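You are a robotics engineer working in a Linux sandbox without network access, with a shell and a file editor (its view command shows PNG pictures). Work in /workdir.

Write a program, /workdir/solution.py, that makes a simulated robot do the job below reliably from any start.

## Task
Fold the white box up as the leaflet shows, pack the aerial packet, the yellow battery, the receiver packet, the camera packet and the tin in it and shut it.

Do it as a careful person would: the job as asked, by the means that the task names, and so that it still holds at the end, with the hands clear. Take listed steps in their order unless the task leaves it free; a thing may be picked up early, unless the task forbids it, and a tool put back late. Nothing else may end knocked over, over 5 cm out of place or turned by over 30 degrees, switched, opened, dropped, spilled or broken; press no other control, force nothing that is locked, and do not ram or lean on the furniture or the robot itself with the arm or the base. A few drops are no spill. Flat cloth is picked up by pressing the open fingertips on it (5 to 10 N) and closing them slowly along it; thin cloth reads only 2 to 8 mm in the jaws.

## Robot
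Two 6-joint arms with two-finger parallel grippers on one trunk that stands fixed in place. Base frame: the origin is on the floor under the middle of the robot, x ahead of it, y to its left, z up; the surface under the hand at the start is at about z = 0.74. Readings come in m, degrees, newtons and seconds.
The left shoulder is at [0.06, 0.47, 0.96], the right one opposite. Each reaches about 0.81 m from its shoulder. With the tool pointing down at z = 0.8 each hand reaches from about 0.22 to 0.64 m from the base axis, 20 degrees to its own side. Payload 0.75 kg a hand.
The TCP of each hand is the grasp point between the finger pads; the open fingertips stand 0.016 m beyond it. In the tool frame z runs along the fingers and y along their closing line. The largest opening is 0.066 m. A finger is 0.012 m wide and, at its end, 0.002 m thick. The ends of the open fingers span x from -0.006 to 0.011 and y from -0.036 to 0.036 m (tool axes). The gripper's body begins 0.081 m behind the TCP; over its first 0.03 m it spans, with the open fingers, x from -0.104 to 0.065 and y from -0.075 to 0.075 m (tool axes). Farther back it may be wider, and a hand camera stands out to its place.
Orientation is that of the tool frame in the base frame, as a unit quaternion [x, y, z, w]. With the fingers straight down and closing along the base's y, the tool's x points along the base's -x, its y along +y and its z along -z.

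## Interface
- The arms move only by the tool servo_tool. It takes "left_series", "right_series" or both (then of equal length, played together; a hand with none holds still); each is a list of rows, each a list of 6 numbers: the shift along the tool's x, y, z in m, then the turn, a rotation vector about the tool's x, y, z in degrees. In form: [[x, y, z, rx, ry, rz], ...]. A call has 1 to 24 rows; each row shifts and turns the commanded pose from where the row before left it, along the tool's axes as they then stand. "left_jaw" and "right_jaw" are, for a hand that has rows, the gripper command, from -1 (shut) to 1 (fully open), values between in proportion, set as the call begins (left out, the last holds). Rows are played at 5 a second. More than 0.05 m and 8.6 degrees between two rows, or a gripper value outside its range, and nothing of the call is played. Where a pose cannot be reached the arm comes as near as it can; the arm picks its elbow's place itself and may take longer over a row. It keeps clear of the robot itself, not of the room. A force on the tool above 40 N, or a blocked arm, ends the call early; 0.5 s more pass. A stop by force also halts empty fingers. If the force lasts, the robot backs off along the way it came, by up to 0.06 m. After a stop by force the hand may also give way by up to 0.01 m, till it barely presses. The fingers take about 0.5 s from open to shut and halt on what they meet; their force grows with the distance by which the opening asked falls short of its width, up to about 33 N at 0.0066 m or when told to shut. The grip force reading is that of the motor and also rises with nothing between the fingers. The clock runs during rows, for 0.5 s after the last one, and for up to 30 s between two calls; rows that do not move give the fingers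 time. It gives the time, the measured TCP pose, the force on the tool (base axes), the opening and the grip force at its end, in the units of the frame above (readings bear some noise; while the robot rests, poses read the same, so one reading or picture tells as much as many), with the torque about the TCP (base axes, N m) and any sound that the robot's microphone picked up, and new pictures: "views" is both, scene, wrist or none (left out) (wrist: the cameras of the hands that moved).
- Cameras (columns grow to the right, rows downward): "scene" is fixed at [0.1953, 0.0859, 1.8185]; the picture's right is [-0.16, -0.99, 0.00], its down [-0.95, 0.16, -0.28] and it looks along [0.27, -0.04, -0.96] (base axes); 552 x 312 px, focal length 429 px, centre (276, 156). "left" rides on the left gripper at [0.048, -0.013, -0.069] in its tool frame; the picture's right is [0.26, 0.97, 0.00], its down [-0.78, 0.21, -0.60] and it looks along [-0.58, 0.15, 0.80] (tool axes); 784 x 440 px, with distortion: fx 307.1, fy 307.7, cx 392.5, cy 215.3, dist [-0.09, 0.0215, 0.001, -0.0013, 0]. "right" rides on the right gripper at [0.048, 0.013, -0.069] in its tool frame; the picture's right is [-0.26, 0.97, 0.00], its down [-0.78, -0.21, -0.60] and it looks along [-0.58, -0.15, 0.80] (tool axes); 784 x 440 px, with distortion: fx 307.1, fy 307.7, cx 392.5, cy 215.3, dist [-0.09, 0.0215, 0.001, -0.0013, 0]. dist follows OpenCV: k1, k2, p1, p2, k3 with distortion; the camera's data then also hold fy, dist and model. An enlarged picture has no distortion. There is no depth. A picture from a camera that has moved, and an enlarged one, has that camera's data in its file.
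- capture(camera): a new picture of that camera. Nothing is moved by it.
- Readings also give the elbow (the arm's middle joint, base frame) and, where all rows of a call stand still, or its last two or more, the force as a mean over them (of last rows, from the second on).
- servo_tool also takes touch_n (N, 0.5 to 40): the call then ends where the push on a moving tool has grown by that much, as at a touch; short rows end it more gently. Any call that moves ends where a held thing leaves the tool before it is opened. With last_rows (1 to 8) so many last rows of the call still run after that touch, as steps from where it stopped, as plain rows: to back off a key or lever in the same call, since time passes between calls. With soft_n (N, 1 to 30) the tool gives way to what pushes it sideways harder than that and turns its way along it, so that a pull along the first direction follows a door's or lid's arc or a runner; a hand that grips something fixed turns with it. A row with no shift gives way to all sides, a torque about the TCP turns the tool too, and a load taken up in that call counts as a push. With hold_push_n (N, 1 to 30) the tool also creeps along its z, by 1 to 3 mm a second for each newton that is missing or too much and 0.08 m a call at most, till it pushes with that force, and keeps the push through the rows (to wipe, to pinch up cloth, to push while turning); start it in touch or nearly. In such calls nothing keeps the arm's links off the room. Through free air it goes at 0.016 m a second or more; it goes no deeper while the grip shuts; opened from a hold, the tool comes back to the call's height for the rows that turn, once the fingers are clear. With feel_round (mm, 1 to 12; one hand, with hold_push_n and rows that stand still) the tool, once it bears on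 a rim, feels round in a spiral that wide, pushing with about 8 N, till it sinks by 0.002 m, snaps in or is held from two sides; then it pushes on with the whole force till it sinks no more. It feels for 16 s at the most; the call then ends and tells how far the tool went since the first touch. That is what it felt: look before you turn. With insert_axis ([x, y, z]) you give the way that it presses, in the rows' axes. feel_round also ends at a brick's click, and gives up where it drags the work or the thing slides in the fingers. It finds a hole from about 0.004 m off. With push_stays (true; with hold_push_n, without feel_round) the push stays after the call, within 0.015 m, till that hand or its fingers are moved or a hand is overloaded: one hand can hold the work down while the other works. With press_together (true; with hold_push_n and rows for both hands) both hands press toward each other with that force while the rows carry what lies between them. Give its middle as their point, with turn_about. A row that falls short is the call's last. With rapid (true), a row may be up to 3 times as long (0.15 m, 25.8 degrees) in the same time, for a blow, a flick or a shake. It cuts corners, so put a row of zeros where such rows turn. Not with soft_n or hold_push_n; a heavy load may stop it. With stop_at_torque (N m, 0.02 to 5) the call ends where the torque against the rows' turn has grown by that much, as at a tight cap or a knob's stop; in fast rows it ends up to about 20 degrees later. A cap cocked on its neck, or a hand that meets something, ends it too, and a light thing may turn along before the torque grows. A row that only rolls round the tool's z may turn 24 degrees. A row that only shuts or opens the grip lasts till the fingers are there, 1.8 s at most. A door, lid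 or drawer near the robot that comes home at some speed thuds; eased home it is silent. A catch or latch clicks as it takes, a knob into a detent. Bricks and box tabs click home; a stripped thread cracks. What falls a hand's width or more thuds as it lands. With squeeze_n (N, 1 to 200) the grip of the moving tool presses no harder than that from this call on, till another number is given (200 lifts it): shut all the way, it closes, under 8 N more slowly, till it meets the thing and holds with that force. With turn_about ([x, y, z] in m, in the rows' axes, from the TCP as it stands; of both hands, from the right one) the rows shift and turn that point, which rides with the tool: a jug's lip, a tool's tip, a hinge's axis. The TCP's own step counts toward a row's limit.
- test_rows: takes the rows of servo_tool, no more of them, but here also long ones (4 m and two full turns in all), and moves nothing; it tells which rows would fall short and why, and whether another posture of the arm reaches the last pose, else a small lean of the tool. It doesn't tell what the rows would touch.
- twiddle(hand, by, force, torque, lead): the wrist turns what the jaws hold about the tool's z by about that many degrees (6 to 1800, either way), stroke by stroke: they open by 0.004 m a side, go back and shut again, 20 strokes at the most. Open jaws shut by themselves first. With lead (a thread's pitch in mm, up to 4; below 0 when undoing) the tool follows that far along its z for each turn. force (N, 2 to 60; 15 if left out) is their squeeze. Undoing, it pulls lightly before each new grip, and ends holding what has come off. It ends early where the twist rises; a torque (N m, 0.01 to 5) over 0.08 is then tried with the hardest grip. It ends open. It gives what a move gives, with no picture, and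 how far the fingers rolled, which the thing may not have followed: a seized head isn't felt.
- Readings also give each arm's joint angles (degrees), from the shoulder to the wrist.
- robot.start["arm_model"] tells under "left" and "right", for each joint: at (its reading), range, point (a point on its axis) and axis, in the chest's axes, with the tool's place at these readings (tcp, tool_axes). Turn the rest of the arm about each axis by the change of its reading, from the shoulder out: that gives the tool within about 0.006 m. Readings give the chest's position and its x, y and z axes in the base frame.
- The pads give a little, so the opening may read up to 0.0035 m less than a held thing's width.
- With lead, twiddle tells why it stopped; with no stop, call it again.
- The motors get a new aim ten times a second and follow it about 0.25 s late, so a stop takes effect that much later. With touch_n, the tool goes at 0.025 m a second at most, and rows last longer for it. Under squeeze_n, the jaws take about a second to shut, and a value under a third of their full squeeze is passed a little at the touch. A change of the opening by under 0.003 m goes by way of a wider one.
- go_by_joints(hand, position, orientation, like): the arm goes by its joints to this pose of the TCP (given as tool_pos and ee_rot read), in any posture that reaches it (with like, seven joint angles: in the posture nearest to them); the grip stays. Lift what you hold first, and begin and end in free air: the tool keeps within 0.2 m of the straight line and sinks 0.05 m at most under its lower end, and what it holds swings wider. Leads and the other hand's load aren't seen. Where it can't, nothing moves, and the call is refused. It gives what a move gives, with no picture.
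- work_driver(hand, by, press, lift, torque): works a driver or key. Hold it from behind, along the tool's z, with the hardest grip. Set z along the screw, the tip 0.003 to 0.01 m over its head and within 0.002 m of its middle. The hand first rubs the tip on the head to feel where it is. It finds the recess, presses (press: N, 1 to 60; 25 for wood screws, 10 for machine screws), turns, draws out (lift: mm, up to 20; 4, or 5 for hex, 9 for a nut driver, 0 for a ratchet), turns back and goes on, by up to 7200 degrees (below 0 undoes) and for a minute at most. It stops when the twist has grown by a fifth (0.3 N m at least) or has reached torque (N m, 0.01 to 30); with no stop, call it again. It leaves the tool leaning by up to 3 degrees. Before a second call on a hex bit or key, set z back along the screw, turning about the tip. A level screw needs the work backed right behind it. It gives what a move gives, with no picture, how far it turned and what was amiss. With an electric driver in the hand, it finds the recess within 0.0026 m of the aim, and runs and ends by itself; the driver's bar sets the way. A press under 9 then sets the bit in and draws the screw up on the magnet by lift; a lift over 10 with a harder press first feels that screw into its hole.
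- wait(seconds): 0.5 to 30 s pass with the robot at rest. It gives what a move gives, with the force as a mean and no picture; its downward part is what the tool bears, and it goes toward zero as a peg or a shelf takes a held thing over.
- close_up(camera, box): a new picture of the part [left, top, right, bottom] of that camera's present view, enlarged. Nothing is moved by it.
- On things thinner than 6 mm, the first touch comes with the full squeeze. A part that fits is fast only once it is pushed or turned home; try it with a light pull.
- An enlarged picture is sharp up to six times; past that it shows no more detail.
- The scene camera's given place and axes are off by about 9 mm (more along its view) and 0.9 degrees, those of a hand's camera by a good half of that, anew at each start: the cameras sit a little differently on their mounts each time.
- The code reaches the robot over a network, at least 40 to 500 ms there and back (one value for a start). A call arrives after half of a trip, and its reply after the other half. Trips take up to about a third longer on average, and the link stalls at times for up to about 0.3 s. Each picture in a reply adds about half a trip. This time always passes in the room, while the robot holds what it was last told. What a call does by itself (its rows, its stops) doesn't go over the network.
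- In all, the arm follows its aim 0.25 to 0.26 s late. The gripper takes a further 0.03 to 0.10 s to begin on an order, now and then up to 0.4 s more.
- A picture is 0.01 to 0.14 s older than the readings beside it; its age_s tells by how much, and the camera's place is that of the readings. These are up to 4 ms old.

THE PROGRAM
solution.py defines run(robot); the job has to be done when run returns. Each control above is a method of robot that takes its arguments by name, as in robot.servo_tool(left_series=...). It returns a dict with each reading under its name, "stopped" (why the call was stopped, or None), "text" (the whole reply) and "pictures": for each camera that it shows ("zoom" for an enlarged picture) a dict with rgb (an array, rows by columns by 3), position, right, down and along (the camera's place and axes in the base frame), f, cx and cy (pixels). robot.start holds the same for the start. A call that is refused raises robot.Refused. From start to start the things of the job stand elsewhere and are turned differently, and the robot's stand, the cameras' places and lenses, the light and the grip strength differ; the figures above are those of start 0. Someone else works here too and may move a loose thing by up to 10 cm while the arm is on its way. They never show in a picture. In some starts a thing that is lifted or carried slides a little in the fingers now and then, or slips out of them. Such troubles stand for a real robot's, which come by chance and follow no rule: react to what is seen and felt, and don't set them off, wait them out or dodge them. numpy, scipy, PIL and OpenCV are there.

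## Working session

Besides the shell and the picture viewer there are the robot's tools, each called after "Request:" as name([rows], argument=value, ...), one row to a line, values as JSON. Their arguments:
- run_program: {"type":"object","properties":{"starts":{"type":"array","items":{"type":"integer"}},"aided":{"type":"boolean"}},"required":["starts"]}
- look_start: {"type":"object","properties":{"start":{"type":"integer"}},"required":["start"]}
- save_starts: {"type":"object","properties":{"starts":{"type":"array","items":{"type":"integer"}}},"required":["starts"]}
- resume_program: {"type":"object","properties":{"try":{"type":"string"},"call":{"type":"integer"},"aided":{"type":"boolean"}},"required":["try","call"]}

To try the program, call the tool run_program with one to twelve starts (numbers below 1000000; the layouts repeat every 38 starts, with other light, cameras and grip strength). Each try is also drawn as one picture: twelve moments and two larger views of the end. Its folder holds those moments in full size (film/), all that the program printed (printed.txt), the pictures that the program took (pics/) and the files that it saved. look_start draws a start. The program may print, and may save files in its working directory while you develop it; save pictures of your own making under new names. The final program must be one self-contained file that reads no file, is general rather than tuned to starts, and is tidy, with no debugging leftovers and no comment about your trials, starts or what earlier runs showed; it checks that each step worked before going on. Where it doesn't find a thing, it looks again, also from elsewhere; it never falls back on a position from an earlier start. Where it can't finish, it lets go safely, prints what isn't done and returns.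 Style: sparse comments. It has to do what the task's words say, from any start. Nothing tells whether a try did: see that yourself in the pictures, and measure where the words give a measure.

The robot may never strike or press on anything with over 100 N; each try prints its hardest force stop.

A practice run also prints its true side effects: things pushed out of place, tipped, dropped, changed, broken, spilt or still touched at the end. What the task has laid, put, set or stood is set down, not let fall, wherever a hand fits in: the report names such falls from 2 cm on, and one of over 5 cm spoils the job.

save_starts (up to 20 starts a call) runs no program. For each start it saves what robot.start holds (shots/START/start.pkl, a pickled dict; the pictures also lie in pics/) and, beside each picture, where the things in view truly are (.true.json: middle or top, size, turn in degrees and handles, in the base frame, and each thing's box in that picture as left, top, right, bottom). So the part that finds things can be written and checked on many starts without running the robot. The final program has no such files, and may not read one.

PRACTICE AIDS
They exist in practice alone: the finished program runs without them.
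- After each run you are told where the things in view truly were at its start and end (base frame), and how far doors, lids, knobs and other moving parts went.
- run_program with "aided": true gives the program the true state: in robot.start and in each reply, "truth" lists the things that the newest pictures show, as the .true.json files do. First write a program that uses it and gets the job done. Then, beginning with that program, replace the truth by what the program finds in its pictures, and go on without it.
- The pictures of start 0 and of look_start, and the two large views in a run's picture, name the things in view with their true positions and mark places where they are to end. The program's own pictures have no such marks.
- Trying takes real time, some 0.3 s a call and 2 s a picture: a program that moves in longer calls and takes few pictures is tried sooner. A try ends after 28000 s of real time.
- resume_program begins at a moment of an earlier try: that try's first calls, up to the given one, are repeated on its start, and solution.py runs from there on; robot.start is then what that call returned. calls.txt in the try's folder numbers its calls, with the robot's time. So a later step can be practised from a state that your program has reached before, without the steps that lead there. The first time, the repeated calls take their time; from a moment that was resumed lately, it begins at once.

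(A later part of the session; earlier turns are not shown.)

```bash
cd /workdir
cat rl.py; cat lg.sh; cat main.py; cat hand.py
```

```text
# roll traces: rl.py RUNGLOB
import sys,glob,re
for run in sorted(glob.glob('runs/'+sys.argv[1])):
    L=open(run+'/log.txt').read().split('\n'); on=False; out=[]; A={}
    for l in L:
        if 'lock the front' in l or (not out and 'CK' not in l and len(sys.argv)>2): on=True
        if 'fold the wings' in l: break
        if not on: continue
        m=re.findall(r'[lr] \[(-?\d+) (-?\d+) (-?\d+)\] w(\d+) F\[(-?\d+) (-?\d+) (-?\d+)\]',l); A.update({k:int(v) for k,v in re.findall(r'(\w+)=(-?\d+)(?= |$)',l)})
        m=[x for x in m if int(x[1])<-30]
        if m and A.get('front',0)>78: x=m[0]; out.append(f"{A['front']}/{A.get('rim')}/{A.get('inner')} s{A.get('NS')},{A.get('FS')} e{max(A.get('NFE',0),A.get('FFE',0))} F{x[5]},{x[6]}")
        if '!!' in l: out.append('!')
        if 'heard' in l: out.append('CLICK'); on=False
        if 'Trying' in l:
            out.append('FAIL\n')
            if '-a' not in sys.argv: break
    print(run[5:],' | '.join(out))
#!/bin/bash
# lg.sh RUN FROM TO [names regex to keep]: part of a log
awk -v a=$2 -v b=$3 '$1>=a && $1<=b' runs/$1/log.txt | python3 -c "
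import sys,re
keep=sys.argv[1]
for l in sys.stdin:
    l=re.sub(r'\b([A-Za-z]+)=(-?\d+)(?=\s)',lambda m:m.group(0) if re.fullmatch(keep,m.group(1)) or 'accept' in l or 'survey ' in l else '',l)
    l=re.sub(r' raw(\d+)',lambda m:' raw'+m.group(1) if int(m.group(1))>27 else '',l)
    if len(sys.argv)>2: l=re.sub(r'([lr]) \[[-0-9 ]*\] w0 F(\[[-0-9 ]*\])',r'\1\2',l)
    print(re.sub(' +',' ',l.strip())[:170])
" "${4:-.*}" $5
from pack import *

# ---------------------------------------------------------------- the job

class Job:
    def __init__(self, robot):
        self.bench = Bench(robot)
        self.packer = Packer(self.bench)
        self.angles = self.bench.world.angles

    def ensure(self, done, act, measure, tries=4):
        """Acts and measures till the result is there."""
        for attempt in range(tries):
            if done():
                return
            self.bench.attempt(lambda: act(attempt))
            self.bench.insist(measure)
        if not done():
            raise Trouble('it would not stay')

    def find(self):
        self.bench.insist(self.bench.calibrate)
        self.bench.insist(lambda: self.packer.search(SLOTS))

    def measure_side(self, s):
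        self.bench.survey(-1, [45 * s, -30, 40], choices({SIDES[s] + ' side': range(0, 100, 4)}))

    def sides(self):
        for s, side in SIDES.items():
            self.ensure(lambda: self.angles[side + ' side'] > 70, lambda _: fold_side(self.bench, s), lambda: self.measure_side(s))

    def ears(self):
        for end in (-1, 1):
            for s, side in SIDES.items():
                name = f'{side} {ENDS[end]} ear'
                options = choices({side + ' side': range(62, 95, 4), name: range(0, 160, 6)})
                self.ensure(lambda: self.angles[name] > 74, lambda attempt: fold_ear(self.bench, s, end, 16 - 3 * attempt),
                            lambda: self.bench.survey(end, [45 * s, 70 * end, 30], options))

    def front(self):
        for s, side in SIDES.items():
            self.ensure(lambda: self.angles[side + ' side'] > 78, lambda _: fold_side(self.bench, s, 92, 2), lambda: self.measure_side(s))
        options = [dict(front=a, rim=min(b, 45), inner=max(0, b - 45)) for a in range(0, 70, 6) for b in range(0, 130, 12)]
        options += [dict(front=90, rim=80, inner=b) for b in range(20, 101, 10)]

        def locked():
            return self.angles['front'] > 84 and self.angles['rim'] + self.angles['inner'] > 168

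        # Once both tabs were heard to click home, only the box's place is left to measure.
        self.ensure(locked, lambda _: Roll(self.bench).run(), lambda: self.bench.survey(-1, [0, -55, 30], None if locked() else options), 6)

    def wings(self):
        for s, side in SIDES.items():
            name = side + ' wing'
            self.ensure(lambda: self.angles[name] > 82, lambda attempt: fold_wing(self.bench, s, 150 + 3 * attempt),
                        lambda: self.bench.survey(1, [40 * s, 220, 30], choices({name: range(0, 116, 4)})))

    def flap(self):
        self.ensure(lambda: self.angles['flap'] > 42, lambda _: fold_flap(self.bench),
                    lambda: self.bench.survey(1, [0, 260, 20], choices({'flap': range(0, 100, 4)})))

    def lid(self):
        def measure():
            self.bench.survey(-1, [0, -20, 50], options, 0.3)

        lid = Lid(self.bench)
        options = [dict(back=a, lid=b, flap=88 if a + b > 160 else 48) for a in range(0, 91, 6) for b in range(0, 97, 6)]
        self.ensure(lambda: self.angles['back'] > 16, lambda _: lid.lift(), measure)
        self.ensure(lambda: self.angles['back'] + self.angles['lid'] > 172, lambda _: lid.shut(), measure)

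    def steps(self):
        return [('find the blank and the things', self.find), ('make room for the folding', self.packer.clear),
                ('fold the sides up', self.sides), ('turn the ears in', self.ears), ('lock the front wall', self.front),
                ('fold the wings up', self.wings), ('fold the flap up', self.flap), ('pack the things', self.packer.pack),
                ('shut the lid', self.lid)]


def run(robot):
    job = Job(robot)
    steps = job.steps()
    try:
        while steps:
            steps[0][1]()
            steps.pop(0)
        print('The box is folded, packed and shut.')
    except Exception as error:
        print(f'Stopped ({error}). Not done:', ', '.join(what for what, _ in steps))
    job.bench.retreat()
    for arm in job.bench.rig.arms.values():
        job.bench.attempt(lambda: job.bench.park(arm))
from eye import *

# ---------------------------------------------------------------- the hands at the box

def shovel(out, lean, tilt, along):
    """A tool that closes across an edge; it leans outward by lean and points along the edge by tilt."""
    return spin(np.cross(Z, out), lean) @ pointing(azimuth(along), tilt)


def within_reach(side, pose, bend=38):
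    q = inverse(side, pose)
    return q is not None and q[2] > bend and (q > LIMITS[:, 0] + 4).all() and (q < LIMITS[:, 1] - 4).all()


def drawn_in(side, pose):
    """The pose, or the nearest one toward the shoulder that the arm reaches."""
    inward = unit((SHOULDER[side] - pose[0]) * [1, 1, 0])
    poses = ((pose[0] + d * inward, pose[1]) for d in np.arange(0, 0.2, 0.005))
    return next((p for p in poses if within_reach(side, p)), pose)


def choices(ranges):
    return [dict(zip(ranges, values)) for values in itertools.product(*ranges.values())]


class Bench:
    """Both hands at work. Places (mm), turns and forces are in the box frame unless called base."""

    def __init__(self, robot):
        self.rig = Rig(robot)
        self.world = World(self.rig)
        self.holder, self.held, self.wanted, self.down = None, None, 0, 0
        self.leaflet, self.nearest = np.zeros((0, 2)), 240

    def arm(self, end):
        """The arm at the lid's end (1) or at the front end (-1)."""
        return self.rig.arms['left' if end * self.world.mirror[1, 1] > 0 else 'right']

    def other(self, arm):
        return self.rig.other(arm)

    def corner(self, R, facing, width):
        """In the tool frame: the shut fingertips, or the lowest corner of the pad that faces this way."""
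        if facing is None:
            return TIP
        side = -np.sign(R[:, 1] @ self.world.R @ facing)
        return TIP + [0.005 * np.clip(-10 * R[2, 0], -1, 1), side * width / 2000, 0]

    def pose(self, point, R, facing=None, width=OPEN, load=(0, 0, 0)):
        R = self.world.R @ R @ self.world.mirror
        return self.world.to_base(point) / 1000 - R @ self.corner(R, facing, width), R, self.world.R @ load

    def where(self, arm, facing=None):
        p, R = arm.pose
        return self.world.to_box(1000 * (p + R @ self.corner(R, facing, 1000 * arm.width)))

    def felt(self, arm):
        return arm.feel() @ self.world.R

    def move(self, paths, brace=None, **options):
        """A move, while the holding hand pushes sideways by brace. Card that leaves the jaws is no reason to stop."""
        paths = {a: path if isinstance(path, list) else [path] for a, path in paths.items()}
        for _ in range(10):
            if self.holder:
                load = self.world.R @ ((0, 0, 0) if brace is None else brace) - self.down * Z
                paths[self.holder] = [(*self.held, load)]
            stop = self.rig.move(paths, **options)
            if stop is None:
                missing = self.wanted - self.holder.feel()[2] if self.holder else 0
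                self.down = np.clip(self.down + 0.6 * missing * (not -5 < missing < 3), 5, 40)
                return
            self.nearest += 5 * ('body' in stop)
            if 'left the tool' not in stop:
                break
            paths = {a: path[int(np.argmin([gap(a.pose, p)[0] for p in path])):] for a, path in paths.items()}
        raise Trouble(stop)

    def press(self, paths, **options):
        self.move(paths, **{'step': 0.008, 'free': False, **options})

    def rise(self, arm, height=130):
        short = TABLE + height / 1000 - arm.goal[0][2]
        if short > 0.01:
            self.move({arm: drawn_in(arm.side, (arm.goal[0] + short * Z, arm.goal[1]))})

    def travel(self, arm, pose, width=None):
        self.rise(arm, 100)
        if self.rig.apart(arm, pose) < 0.01 and not self.holder:
            self.park(self.other(arm))
        self.rig.travel(arm, pose)
        if width is not None and abs(1000 * arm.width - width) > 2:
            self.move({arm: pose}, jaws={arm: width}, rest=2)

    def park(self, *arms):
        for arm in arms:
            if arm is self.holder:
                self.let_go()
            if gap(arm.goal, REST[arm.side])[0] > 0.01:
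                self.travel(arm, REST[arm.side])

    def hold(self, arm, point, R, force=22):
        """Holds the box down with shut fingertips."""
        self.wanted = force
        if self.holder is not arm or np.linalg.norm(self.where(arm)[:2] - point) > 9:
            self.park(self.other(arm))
            self.let_go()
            self.travel(arm, self.pose([*point, 120], R), 0)
            self.move({arm: [self.pose([*point, z], R) for z in (40, 11)]}, step=0.02)
            self.holder, self.held, self.down = arm, self.pose([*point, 5], R)[:2], 0.55 * force
        for _ in range(7):
            self.press({})
            if arm.feel()[2] > force - 3:
                return
        raise Trouble('the card was not felt under the holding hand')

    def let_go(self):
        if self.holder:
            arm, up = self.holder, (self.held[0] + 0.1 * Z, self.held[1])
            if self.rig.apart(arm, up) < 0.06:
                self.park(self.other(arm))
            self.holder = None
            self.move({arm: [self.held, up]}, step=0.02)

    def retreat(self):
        """Takes both hands off whatever they touch, backward along the fingers and up; the holding hand last."""
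        for arm in sorted(self.rig.arms.values(), key=lambda a: a is self.holder):
            p, R = arm.pose
            if p[2] < TABLE + 0.12:
                self.rig.move({arm: (p, R)}, jaws={arm: 1000 * arm.width + 10 * (arm is not self.holder)}, rest=2, squeeze_n=200)
                back = p - 0.04 * R[:, 2]
                way = back, np.r_[back[:2], max(back[2], TABLE + 0.14)]
                self.rig.move({arm: [drawn_in(arm.side, (point, R)) for point in way]}, step=0.015)
        self.holder = None

    def attempt(self, action):
        """Whether the action ran through; if not, the hands are taken off."""
        try:
            action()
            return True
        except Trouble as trouble:
            print('Trying again:', trouble)
            self.retreat()
            self.world.loosen(5, 2)
            return False

    def insist(self, action):
        if not (self.attempt(action) or self.attempt(action)):
            action()

    # ------------------------------------------------------------ looking

    def shoot(self, arm):
        self.rig.wait(0.6)
        view = View(self.rig.robot.capture(camera=arm.side)['pictures'][arm.side], arm)
        other = self.other(arm)
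        view.balls = hull(other.side, other.pose, other.width)
        view.mask_fingers(self.world.mounts.get(arm.side) or given_mount(arm.side))
        return view

    def gaze(self, arm, target, distance, turn, sight=21):
        """The pose from which a point (base frame) shows above the open fingers; turn(more) leans more to reach farther."""
        eye = (self.world.mounts.get(arm.side) or given_mount(arm.side))[0]
        for more in range(0, 40, 4):
            R = turn(more)
            pose = (target - R @ (eye + distance * ry(-sight) @ Z)) / 1000, R
            if within_reach(arm.side, pose):
                return pose
        raise Trouble('no place to look from')

    def bearing(self, arm, point):
        return azimuth(point / 1000 - SHOULDER[arm.side])

    def wide_view(self, arm, target):
        inward = SIGN[arm.side] * X
        self.travel(arm, self.gaze(arm, np.r_[target, 1000 * TABLE], 430, lambda more: spin(inward, 4 + more) @ pointing(0, -14)), OPEN)
        return self.shoot(arm)

    def top_view(self, end, target, distance=240):
        arm, toward = self.arm(end), azimuth(self.world.R @ Y * -end)
        self.travel(arm, self.gaze(arm, self.world.to_base(target), distance, lambda more: pointing(toward, more), 15), OPEN)
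        return self.shoot(arm)

    def track(self, view, options=None, moved=(2, 0.7), share=0):
        """Updates the box's place, and picks among options for its angles, from a picture; False if it does not fit."""
        self.world.loosen(*moved)
        fit = self.world.scan(view, options) if options else self.world.fit(view)
        if not fit.good or fit.share < share:
            return False
        self.world.accept(fit)
        return True

    def look(self, arm, options=None):
        if not self.track(self.shoot(arm), options):
            raise Trouble('the box is not where it was')

    def find_box(self, arm, mirrors=None):
        """Searches the table for the box; returns the picture that showed it."""
        world = self.world
        self.park(self.other(arm))
        for x, y in ((400, 0), (340, 90), (460, 40)):
            view = self.wide_view(arm, (x, -y * SIGN[arm.side]))
            self.adjust_camera(view)
            fits, before = [], (world.state.copy(), world.cover.copy())
            for mirror in mirrors or [world.mirror]:
                world.mirror = mirror
                place = world.search(view)
                world.state[12:] = place
                world.loosen(60, 20)
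                fits.append((world.fit(view, guess=world.in_box(world.camera(view), place)), mirror, place))
                world.state, world.cover = before[0].copy(), before[1].copy()
            fit, world.mirror, place = max(fits, key=lambda c: c[0].count * c[0].share)
            if fit.good and fit.count > 50:
                world.state[12:] = place
                world.accept(fit)
                return view
        raise Trouble('the box was not found')

    def adjust_camera(self, view):
        """Learns the table's colour and, from the clearest picture of the fingers, how the camera sits."""
        world = self.world
        if view.side not in world.tints:
            world.tints[view.side], world.clearest[view.side] = view.table_colour(), 0
            world.mounts[view.side] = given_mount(view.side)
        clearness, mount = find_mount(view)
        if clearness > world.clearest[view.side]:
            world.clearest[view.side], world.mounts[view.side] = clearness, mount

    def calibrate(self):
        """Finds the flat blank and the leaflet, and learns from them where the hands truly are."""
        world, arms, wide = self.world, list(self.rig.arms.values()), []
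        self.move({arm: arm.goal for arm in arms}, jaws=dict.fromkeys(arms, OPEN), rest=2)
        for arm in arms[::-1]:
            state, cover = world.state.copy(), world.cover.copy()
            views = [self.find_box(arm, None if wide else [np.diag([1.0, m, 1]) for m in (1, -1)])]
            end = 1 if arm is self.arm(1) else -1
            for across, height, tilt in ((0, 150, 8), (-45, 80, 20), (50, 70, 10)):
                point = np.array([across, 60 + 125 * end, height], float)
                point += max(0, 300 - world.to_base(point)[0]) * X
                self.travel(arm, drawn_in(arm.side, self.pose(point, pointing(-90 * end, tilt))))
                views.append(self.shoot(arm))
                self.adjust_camera(views[-1])
                if not self.track(views[-1], moved=(0, 0)):
                    views = [self.find_box(arm)]
            if world.clearest[arm.side] < 36:
                raise Trouble('the fingers do not show in their camera')
            # With the camera's seat settled, the pictures are fitted anew.
            guesses = [world.in_box(world.camera(view), world.place) for view in views]
            world.state[:12], world.cover = state[:12], cover
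            if wide and np.linalg.norm(world.place - state[12:]) < 30:
                world.state[12:] = state[12:]
            else:
                world.loosen(60, 20)
            for fit in (world.fit(view, guess=guess) for view, guess in zip(views, guesses)):
                if fit.good:
                    world.accept(fit)
            wide.append(views[0])
        self.leaflet = np.vstack([world.leaflet_foot(view) for view in wide])

    def survey(self, end, target, options=None, share=0.4):
        """Measures the box's place, and the angles of some creases, from above."""
        if any(self.track(self.top_view(end, target, distance), options, (3, 1), share) for distance in (240, 300)):
            return
        self.attempt(lambda: self.find_box(self.arm(end)))
        if not self.track(self.top_view(end, target, 270), options, (3, 1)):
            raise Trouble('the folds could not be made out')

    # ------------------------------------------------------------ sliding the box

    def home(self, x=398):
        return np.array([x, -67 * self.world.mirror[1, 1], 0])

    def room_behind(self, points, margin):
        """How far from the robot the box may lie before these points of it come near the leaflet."""
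        points = np.asarray(points, float)[:, :2] @ self.world.mirror[:2, :2] + self.home(0)[:2]
        apart = self.leaflet[:, None] - points
        return apart[..., 0][abs(apart[..., 1]) < margin + 10].min(initial=1000) - margin

    def station(self, near, far, along=(0, 0), ease=0):
        """Has the box lie square and where the fingers can work from -near to far across it, at these places along it."""
        card = np.vstack([np.linspace(shape, np.roll(shape, 1, 0), 8).reshape(-1, 3) for shape in outlines(self.world.angles).values()])
        work = [(far, y) for y in np.linspace(*along, 12)]
        most = min(558 - far, 420, self.room_behind(work, 28), self.room_behind(card, 5))
        least = min(self.nearest + near, most - 12)
        goal = self.home(np.clip(398, least + 6, most - 6))
        for attempt in range(7):
            x, y, yaw = self.world.place
            slack = ease + max(0, attempt - 3)
            if least - 2 * slack <= x <= most + 2 * slack and abs(y - goal[1]) < 11 + 2 * slack and abs(yaw) < 3 + slack:
                return
            self.slide(goal)
        raise Trouble('the box could not be slid into place')

    def free_spot(self):
        """A bare place on the floor of the box."""
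        world = self.world
        taken = np.vstack([world.to_box(thing.edges())[:, :2] for thing in world.things.values()])
        spots = np.array([(x, y) for x in range(-40, 41, 2) for y in range(-30, 1, 5)])
        room = np.linalg.norm((spots[:, None] - taken) * [1, 0.7], axis=2).min(1)
        room[[any(thing.covers(world.to_base([*spot, 0])) for thing in world.things.values()) for spot in spots]] = 0
        return spots[(np.minimum(room, 20) - 0.03 * abs(spots - [0, -15]).sum(1)).argmax()]

    def slide(self, goal):
        """Drags the box by two fingertips, as far apart as its flat parts allow."""
        world, spots = self.world, {}
        self.let_go()
        for end, y, wide in ((1, *((302, 55) if world.angles['flap'] < 6 else (245, 45))), (-1, -160, 65)):
            arm = self.arm(end)
            point = np.array([np.clip(385 - world.to_base([0, y, 0])[0], -wide, wide), y, 0])
            spots[arm] = point, pointing(self.bearing(arm, world.to_base(point)), 10)
        if world.angles['front'] > 6:
            spots[self.arm(-1)] = np.r_[self.free_spot(), 0], pointing(azimuth(world.R @ -Y), -20)

        def poses(place, height, pushes):
            turn = rz(place[2]) @ world.mirror
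            return {arm: ((np.r_[place[:2], 1000 * TABLE + height] + turn @ point) / 1000 - R @ TIP, R, -pushes[arm] * Z)
                    for arm, (point, R) in spots.items()}

        start, pushes = world.place.copy(), dict.fromkeys(spots, 0.0)
        for arm, pose in poses(start, 100, pushes).items():
            self.travel(arm, pose, 0)
        self.move(poses(start, 12, pushes), step=0.02)
        pushes = dict.fromkeys(spots, 6.0)
        world.loosen(*(0.15 * np.array([np.linalg.norm((goal - start) * [1, 1, 3]), abs(goal - start)[2]]) + [4, 1]))
        for t in np.linspace(0, 1, 2 + int(np.linalg.norm((goal - start) * [1, 1, 4]) / 15)):
            world.state[12:] = start + t * (goal - start)
            self.press(poses(world.place, 4, pushes), step=0.006)
            for arm in spots:
                pushes[arm] = np.clip(pushes[arm] + 0.5 * (12 - arm.feel()[2]), 5, 16)
            if max(np.linalg.norm(arm.force) for arm in spots) > 30:
                break
        self.move(poses(world.place, 100, dict.fromkeys(spots, 0.0)), step=0.02)
        self.park(self.arm(1))
        if not self.track(self.top_view(-1, [0, -60, 0], 280), share=0.45):
            self.find_box(self.arm(-1))
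```

```bash
cd /workdir && for s in 2 5 26 12 13 30; do echo "== $s"; python3 rl.py "058_start$s\$" 2>&1 | head -50; done; ls runs | tail -14
```

```text
== 2
== 5
== 26
== 12
== 13
== 30
057_start31
057_start33
058_start10
058_start11
058_start12
058_start13
058_start2
058_start26
058_start3
058_start30
058_start5
058_start6
058_start7
058_start8
```

```bash
cd /workdir && python3 rl.py "058_start*" | fold -w 4000
```

```text
058_start10 80/27/5 s82,80 e88 F-5,2 | 87/25/4 s82,80 e89 F-2,2 | 91/30/6 s82,80 e96 F-4,2 | 91/30/6 s82,80 e96 F-1,2 | 91/30/6 s82,80 e96 F-1,1 | 92/36/8 s82,80 e101 F-2,5 | 93/36/8 s82,80 e108 F-4,4 | 93/36/8 s82,80 e110 F-5,2 | 94/44/10 s81,80 e119 F-4,5 | 94/51/10 s80,80 e117 F-2,7 | 93/52/10 s80,80 e112 F-1,8 | 93/54/10 s80,80 e107 F0,9 | 92/63/18 s83,83 e107 F-5,21 | 92/64/18 s84,84 e107 F-4,18 | 92/65/18 s84,84 e107 F-11,19 | 92/62/27 s84,84 e107 F-12,22 | 92/62/28 s85,85 e107 F-11,23 | 92/62/29 s85,85 e107 F-11,22 | 91/60/36 s86,86 e106 F-16,31 | ! | FAIL

058_start11 83/28/5 s82,83 e90 F-3,2 | 88/26/4 s82,83 e90 F-3,2 | 91/34/6 s82,83 e98 F-3,0 | 91/35/6 s82,83 e100 F-3,-1 | 91/33/6 s82,83 e100 F-2,-1 | 91/40/8 s82,83 e100 F-3,4 | 92/46/10 s82,83 e102 F-2,5 | 92/47/10 s82,83 e102 F-1,6 | 92/48/10 s82,83 e102 F0,7 | 90/59/11 s83,83 e97 F1,9 | 90/60/11 s83,83 e98 F-0,6 | 91/55/37 s84,83 e98 F-10,19 | 91/56/37 s84,83 e98 F-9,15 | 91/57/37 s84,83 e98 F-6,12 | 91/53/48 s84,83 e98 F-9,13 | 91/53/51 s84,83 e97 F-5,12 | 91/53/54 s85,83 e97 F-3,12 | 87/71/60 s87,83 e90 F-2,6 | 87/71/59 s87,83 e90 F-3,2 | 88/71/58 s87,83 e91 F-4,1 | ! | 90/75/62 s88,83 e92 F-8,-2 | 87/74/60 s88,83 e90 F-3,-1 | ! | ! | 88/84/61 s89,83 e90 F-1,5 | ! | 88/88/69 s89,83 e90 F6,3 | 88/89/69 s89,83 e90 F3,5 | ! | ! | 90/90/60 s89,83 e91 F1,6 | 89/91/69 s89,83 e91 F-1,14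 | 90/87/74 s89,83 e91 F-3,-2 | 90/70/107 s88,83 e90 F-0,-1 | 90/69/109 s88,83 e91 F-1,-2 | 90/60/119 s88,83 e90 F3,3 | 90/61/117 s88,83 e90 F4,-3 | 90/79/101 s89,83 e90 F3,8 | 90/78/100 s89,83 e90 F0,0 | 90/78/100 s89,83 e90 F1,-4 | 90/78/102 s89,83 e90 F-9,8 | CLICK
058_start12 79/30/5 s84,81 e92 F-4,2 | 85/28/4 s84,81 e92 F-2,1 | 90/33/5 s84,81 e93 F-2,2 | 90/33/5 s84,81 e93 F0,2 | 91/42/8 s84,81 e98 F-1,6 | 91/43/8 s84,81 e101 F-3,5 | 92/51/9 s83,81 e106 F-3,6 | 92/59/10 s83,81 e108 F-2,8 | 92/59/10 s83,81 e108 F0,7 | 91/61/10 s83,81 e104 F3,8 | 85/95/10 s91,81 e99 F-3,17 | 90/91/7 s90,81 e101 F-2,6 | 91/89/7 s90,81 e101 F-4,6 | 91/89/9 s90,81 e100 F-4,7 | 91/97/14 s92,81 e96 F-3,10 | 91/99/31 s92,81 e94 F-1,8 | ! | 88/97/49 s91,81 e90 F5,-3 | 88/97/48 s91,81 e90 F6,-1 | 88/97/48 s91,81 e90 F6,-1 | 89/96/48 s90,81 e90 F-2,-1 | 90/97/60 s90,81 e90 F-3,13 | 90/97/60 s90,81 e90 F-4,-1 | 89/96/63 s90,81 e90 F-1,3 | 89/96/63 s90,81 e90 F-3,3 | 89/90/71 s89,81 e90 F2,3 | 89/90/71 s89,81 e90 F2,3 | 89/91/71 s89,81 e90 F-0,17 | 89/90/71 s90,81 e90 F-1,2 | 88/88/64 s89,81 e90 F2,-5 | 89/91/70 s89,81 e90 F-6,4 | 90/86/75 s89,81 e91 F-2,-0 | 90/70/108 s88,81 e90 F-2,1 | 90/69/109 s88,81 e91 F-2,-1 | 90/61/119 s88,81 e90 F1,-1 | 90/64/115 s88,81 e90 F5,-1 | CLICK
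058_start13 79/28/5 s86,83 e92 F-3,2 | 86/26/4 s86,83 e92 F-3,1 | 91/30/5 s86,83 e93 F-4,2 | 91/30/6 s86,83 e93 F-1,0 | 90/29/5 s86,83 e93 F-0,1 | 91/38/8 s86,83 e99 F-4,3 | 91/38/8 s85,83 e107 F-4,2 | 92/38/8 s85,83 e112 F-6,0 | 93/45/10 s82,83 e118 F-5,3 | 93/50/10 s82,83 e114 F-2,7 | 92/53/10 s82,83 e102 F2,9 | 91/55/10 s82,83 e98 F2,10 | 84/94/12 s90,83 e92 F-1,12 | 90/88/7 s89,83 e95 F-3,4 | 91/89/8 s89,83 e95 F-5,5 | 91/90/9 s89,83 e95 F-2,7 | 90/92/9 s90,83 e94 F0,7 | 88/98/27 s90,83 e90 F-1,9 | 88/98/25 s90,83 e90 F-2,7 | 88/97/23 s90,83 e90 F-3,6 | 88/98/32 s90,83 e90 F-3,6 | 88/98/32 s90,83 e90 F1,7 | ! | 88/96/35 s90,83 e90 F10,0 | 88/98/48 s90,83 e90 F1,5 | 88/98/49 s90,83 e90 F2,7 | 89/97/57 s90,83 e90 F-4,-2 | 89/96/64 s90,83 e90 F-3,12 | 90/89/70 s89,83 e90 F-6,-4 | 89/70/104 s88,83 e90 F-3,1 | 91/69/106 s88,83 e91 F-4,-3 | 90/62/117 s88,83 e90 F-0,2 | 90/64/115 s88,83 e90 F-1,-6 | CLICK
058_start2 80/26/6 s82,83 e90 F-4,2 | 86/24/4 s82,83 e90 F-3,2 | 91/27/6 s82,83 e93 F-3,-0 | 91/29/6 s82,83 e93 F-2,2 | 91/28/6 s82,83 e93 F-2,2 | 92/34/8 s82,82 e102 F-2,6 | 92/35/8 s82,82 e107 F-4,3 | 93/35/8 s82,82 e113 F-6,0 | 95/40/10 s82,81 e136 F-6,3 | 95/40/10 s82,81 e135 F-3,4 | 95/40/10 s82,80 e133 F-1,5 | 94/49/9 s82,80 e114 F-1,9 | 94/50/9 s82,80 e112 F-1,9 | 92/52/10 s82,80 e106 F-0,9 | 93/54/21 s82,81 e109 F-9,26 | ! | FAIL

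058_start26 85/27/5 s82,82 e89 F-3,2 | 91/30/5 s82,82 e94 F-4,-1 | 91/39/9 s82,82 e98 F-4,4 | 91/39/9 s82,82 e98 F-1,4 | 91/39/9 s82,82 e98 F-1,5 | 92/47/10 s82,82 e98 F-2,7 | 92/47/10 s82,82 e106 F-3,6 | 92/56/10 s82,82 e105 F-1,10 | 92/52/29 s82,82 e104 F-15,28 | ! | FAIL

058_start3 85/27/5 s82,83 e89 F-2,2 | 91/30/5 s82,83 e94 F-3,1 | 91/31/5 s82,83 e94 F-3,1 | 91/31/5 s82,83 e94 F-2,0 | 91/39/8 s82,83 e96 F-3,5 | 91/39/8 s82,83 e98 F-3,4 | 92/39/8 s82,83 e103 F-3,3 | 92/47/10 s82,83 e106 F-3,5 | 92/54/10 s81,83 e102 F-1,7 | 92/54/10 s81,83 e102 F0,8 | 91/55/10 s81,83 e101 F1,8 | 90/82/12 s88,83 e101 F-2,11 | 91/84/10 s89,83 e102 F-2,7 | 91/84/10 s89,83 e102 F-6,8 | 91/83/12 s89,83 e100 F-9,10 | 91/83/12 s89,83 e100 F-4,10 | 90/89/12 s90,83 e98 F-0,7 | 89/98/22 s92,83 e93 F-3,9 | 89/98/22 s92,83 e93 F-3,5 | 89/98/32 s92,83 e92 F-7,9 | 90/98/32 s92,83 e92 F-2,8 | ! | 90/98/51 s92,83 e90 F1,2 | 89/97/57 s91,83 e90 F-2,-8 | 89/97/61 s91,83 e90 F1,-1 | 89/97/62 s91,83 e90 F-6,-4 | 89/88/75 s89,83 e90 F3,-7 | 89/87/76 s89,83 e90 F-4,-4 | 89/80/86 s89,83 e90 F2,-3 | 89/80/87 s89,83 e90 F4,-4 | 89/80/87 s89,83 e90 F-2,15 | 89/82/82 s89,83 e90 F3,3 | 88/80/72 s88,83 e89 F-0,-6 | 90/82/81 s89,83 e92 F-9,2 | 91/82/81 s89,83 e92 F-5,-3 | 90/69/111 s88,83 e90 F-1,2 | CLICK
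058_start30 84/28/5 s83,83 e89 F-3,2 | 91/32/5 s83,83 e94 F-3,-1 | 92/40/8 s82,83 e105 F-4,3 | 92/40/8 s82,83 e106 F-2,3 | 92/39/8 s82,83 e105 F-1,2 | 92/46/9 s82,83 e104 F-2,7 | 92/46/9 s82,83 e106 F-4,6 | 92/54/10 s82,83 e104 F-0,8 | 92/55/26 s82,83 e103 F-8,22 | 92/56/26 s83,83 e103 F-9,18 | 92/58/27 s83,83 e103 F-12,16 | 92/57/33 s84,83 e104 F-13,19 | 92/57/35 s84,83 e104 F-10,21 | 91/57/38 s85,83 e104 F-7,21 | 89/72/61 s87,83 e92 F-2,6 | 89/72/61 s87,83 e91 F-2,3 | 88/72/60 s87,83 e91 F-1,0 | 90/76/61 s88,83 e92 F-4,-1 | 91/87/71 s89,83 e92 F-7,7 | 90/82/62 s89,83 e92 F-8,8 | 91/83/62 s89,83 e92 F-4,7 | ! | 88/84/72 s89,83 e90 F-0,-5 | 90/84/79 s89,83 e91 F-0,1 | 91/81/83 s89,83 e92 F-4,-2 | 90/68/112 s88,83 e90 F-2,-1 | CLICK
058_start5 79/28/6 s82,81 e88 F-3,2 | 85/26/4 s82,81 e89 F-2,3 | 91/29/5 s82,81 e94 F-3,1 | 91/38/9 s82,81 e96 F-3,3 | 92/44/10 s82,81 e100 F-3,5 | 92/45/10 s82,81 e103 F0,6 | 92/46/10 s82,81 e102 F1,8 | 91/52/12 s82,82 e99 F1,11 | 92/53/12 s82,82 e99 F-3,9 | 92/54/10 s82,82 e100 F-3,6 | 92/50/36 s82,82 e100 F-13,18 | 92/51/37 s83,83 e100 F-8,12 | 92/51/38 s83,83 e100 F-6,10 | 92/48/46 s83,83 e100 F-9,18 | 91/47/51 s83,83 e99 F-7,20 | 91/45/59 s84,84 e98 F-4,18 | 87/61/76 s86,86 e89 F-1,6 | 87/61/75 s86,86 e89 F-3,0 | 87/60/74 s86,86 e89 F-5,0 | ! | 91/51/72 s86,85 e94 F-6,0 | 88/54/74 s86,85 e91 F-2,5 | ! | 87/55/81 s86,86 e89 F-1,6 | 88/55/94 s86,86 e89 F1,6 | 89/56/100 s87,87 e90 F-4,-8 | 90/61/119 s88,88 e90 F-6,12 | 90/61/119 s88,88 e90 F-5,-4 | 90/60/120 s88,88 e90 F4,-6 | 90/60/119 s88,88 e90 F-4,-3 | 90/60/120 s88,88 e90 F3,-3 | 90/60/120 s88,88 e90 F4,-6 | 90/60/119 s88,88 e90 F-4,22 | 90/54/115 s88,88 e90 F-0,1 | 90/47/106 s86,86 e90 F-4,-5 | 91/58/121 s88,88 e90 F-9,16 | 90/60/120 s88,88 e90 F-6,1 | 90/59/120 s88,88 e90 F2,-2 | 90/60/119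 s88,88 e90 F-3,-2 | 90/59/120 s88,88 e90 F2,-1 | 90/58/119 s88,88 e90 F4,-1 | 90/60/120 s88,88 e90 F5,7 | 90/55/118 s88,88 e90 F1,-1 | 88/46/106 s87,87 e90 F-1,-5 | 91/57/122 s88,88 e90 F-14,7 | 90/60/120 s88,88 e90 F-2,-4 | 90/59/121 s88,88 e90 F3,-2 | 90/60/120 s88,88 e90 F-3,-3 | 90/59/120 s88,88 e90 F4,-3 | 90/58/119 s88,88 e90 F4,-9 | 90/60/120 s88,88 e90 F7,6 | 90/55/119 s88,88 e90 F0,-1 | 89/50/112 s88,88 e90 F-6,0 | 86/45/96 s88,88 e89 F1,-3 | 86/34/72 s84,83 e89 F-4,-3 | 85/34/72 s84,83 e89 F-3,-1 | 85/33/72 s84,83 e89 F-6,0 | 88/33/73 s84,83 e91 F-6,1 | 91/33/82 s84,83 e93 F-6,6 | 90/34/84 s84,83 e93 F-1,4 | 88/37/100 s84,83 e89 F-0,4 | 89/39/105 s85,83 e89 F-3,12 | 89/43/107 s86,83 e89 F2,9 | 89/47/110 s87,83 e90 F-3,-6 | 91/58/121 s88,83 e90 F-9,10 | 90/60/119 s88,83 e90 F-5,-2 | 90/59/120 s88,83 e90 F3,-1 | 90/60/119 s88,83 e90 F-4,-3 | 90/59/120 s88,83 e90 F5,-0 | 90/59/120 s88,83 e90 F5,-0 | 90/60/119 s88,83 e90 F1,8 | 90/54/118 s88,83 e90 F0,-1 | 89/49/112 s88,83 e90 F-1,-1 | 91/58/122 s88,83 e90 F-11,6 | 90/60/120 s88,83 e90 F-4,-2 | 90/59/120 s88,83 e90 F4,-3 | 90/60/119 s88,83 e90 F-4,-2 | 90/59/120 s88,83 e90 F3,-4 | 90/59/120 s88,83 e90 F3,-5 | 90/60/119 s88,83 e90 F5,8 | 90/55/117 s88,83 e90 F2,0 | 89/47/110 s87,83 e90 F-3,0 | 91/58/122 s88,83 e90 F-12,10 | 90/60/120 s88,83 e90 F-5,2 | 90/59/120 s88,83 e90 F0,1 | 90/60/119 s88,83 e90 F-4,-1 | 90/59/120 s88,83 e90 F4,-2 | 90/59/120 s88,83 e90 F4,-1 | 90/60/119 s88,83 e90 F7,8 | 90/55/118 s88,83 e90 F0,-0 | 89/41/117 s88,83 e90 F-5,0 | 87/40/105 s88,83 e89 F-3,0 | ! | FAIL

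058_start6 79/28/5 s82,83 e88 F-4,3 | 81/28/5 s82,83 e88 F-3,2 | 85/26/4 s82,82 e89 F-2,1 | 90/29/5 s82,82 e93 F-2,2 | 91/29/5 s82,82 e93 F-2,1 | 91/40/9 s82,82 e97 F-2,4 | 92/48/10 s82,82 e101 F-3,6 | 92/56/11 s82,82 e101 F-1,7 | 92/56/11 s82,82 e101 F1,9 | 90/60/11 s82,83 e100 F1,10 | 84/94/13 s91,91 e95 F-2,14 | 91/91/8 s90,90 e99 F-3,5 | 91/90/8 s90,90 e98 F-2,5 | 91/90/8 s89,90 e97 F-4,5 | 90/98/13 s90,90 e93 F-3,6 | 91/99/28 s90,90 e93 F-3,8 | 90/98/52 s90,90 e92 F1,5 | 90/98/58 s90,90 e90 F-6,-6 | 89/96/62 s90,90 e90 F-3,16 | 91/91/67 s90,90 e91 F-6,4 | 90/70/108 s88,88 e90 F-9,4 | 90/76/104 s89,89 e90 F-7,7 | 90/75/105 s89,89 e90 F2,1 | 90/75/105 s89,89 e90 F2,1 | CLICK
058_start7 81/31/10 s85,81 e92 F-3,3 | 88/33/10 s85,81 e92 F-2,-1 | 88/32/10 s85,81 e92 F-0,-1 | 88/32/10 s85,81 e92 F-0,1 | 91/38/12 s85,81 e95 F-1,4 | 91/38/12 s84,81 e100 F-3,3 | 91/38/12 s84,81 e102 F-4,1 | 92/45/14 s84,81 e110 F-4,4 | 92/51/15 s84,81 e109 F-3,5 | 92/51/14 s84,81 e107 F1,8 | 90/56/14 s84,81 e100 F1,9 | 84/85/16 s88,81 e96 F-1,10 | 89/84/13 s88,81 e99 F-3,5 | 91/81/12 s88,81 e98 F-4,5 | 91/81/15 s88,81 e97 F-5,8 | 91/96/17 s90,81 e94 F-4,9 | 91/98/30 s91,81 e93 F-3,8 | ! | 90/98/36 s91,81 e92 F5,5 | ! | 90/98/44 s90,81 e90 F1,4 | 89/98/49 s90,81 e90 F4,5 | 89/97/56 s90,81 e90 F-3,-7 | 89/96/62 s90,81 e90 F-1,13 | 90/90/69 s89,81 e90 F-4,-3 | 89/71/103 s88,81 e90 F-4,4 | 91/69/105 s88,81 e91 F-4,-3 | 90/69/111 s88,81 e90 F2,1 | 90/69/111 s88,81 e90 F1,-0 | CLICK
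058_start8 86/27/4 s83,81 e91 F-3,2 | 91/30/5 s83,81 e95 F-4,0 | 92/38/8 s83,81 e108 F-4,1 | 92/44/10 s83,81 e109 F-2,5 | 92/44/10 s83,81 e109 F-0,6 | 92/45/9 s83,81 e107 F1,7 | 92/50/10 s83,81 e102 F-2,12 | 91/53/9 s82,81 e99 F-2,7 | 92/51/8 s82,81 e103 F-3,5 | 93/63/14 s83,83 e109 F-13,26 | ! | FAIL
```

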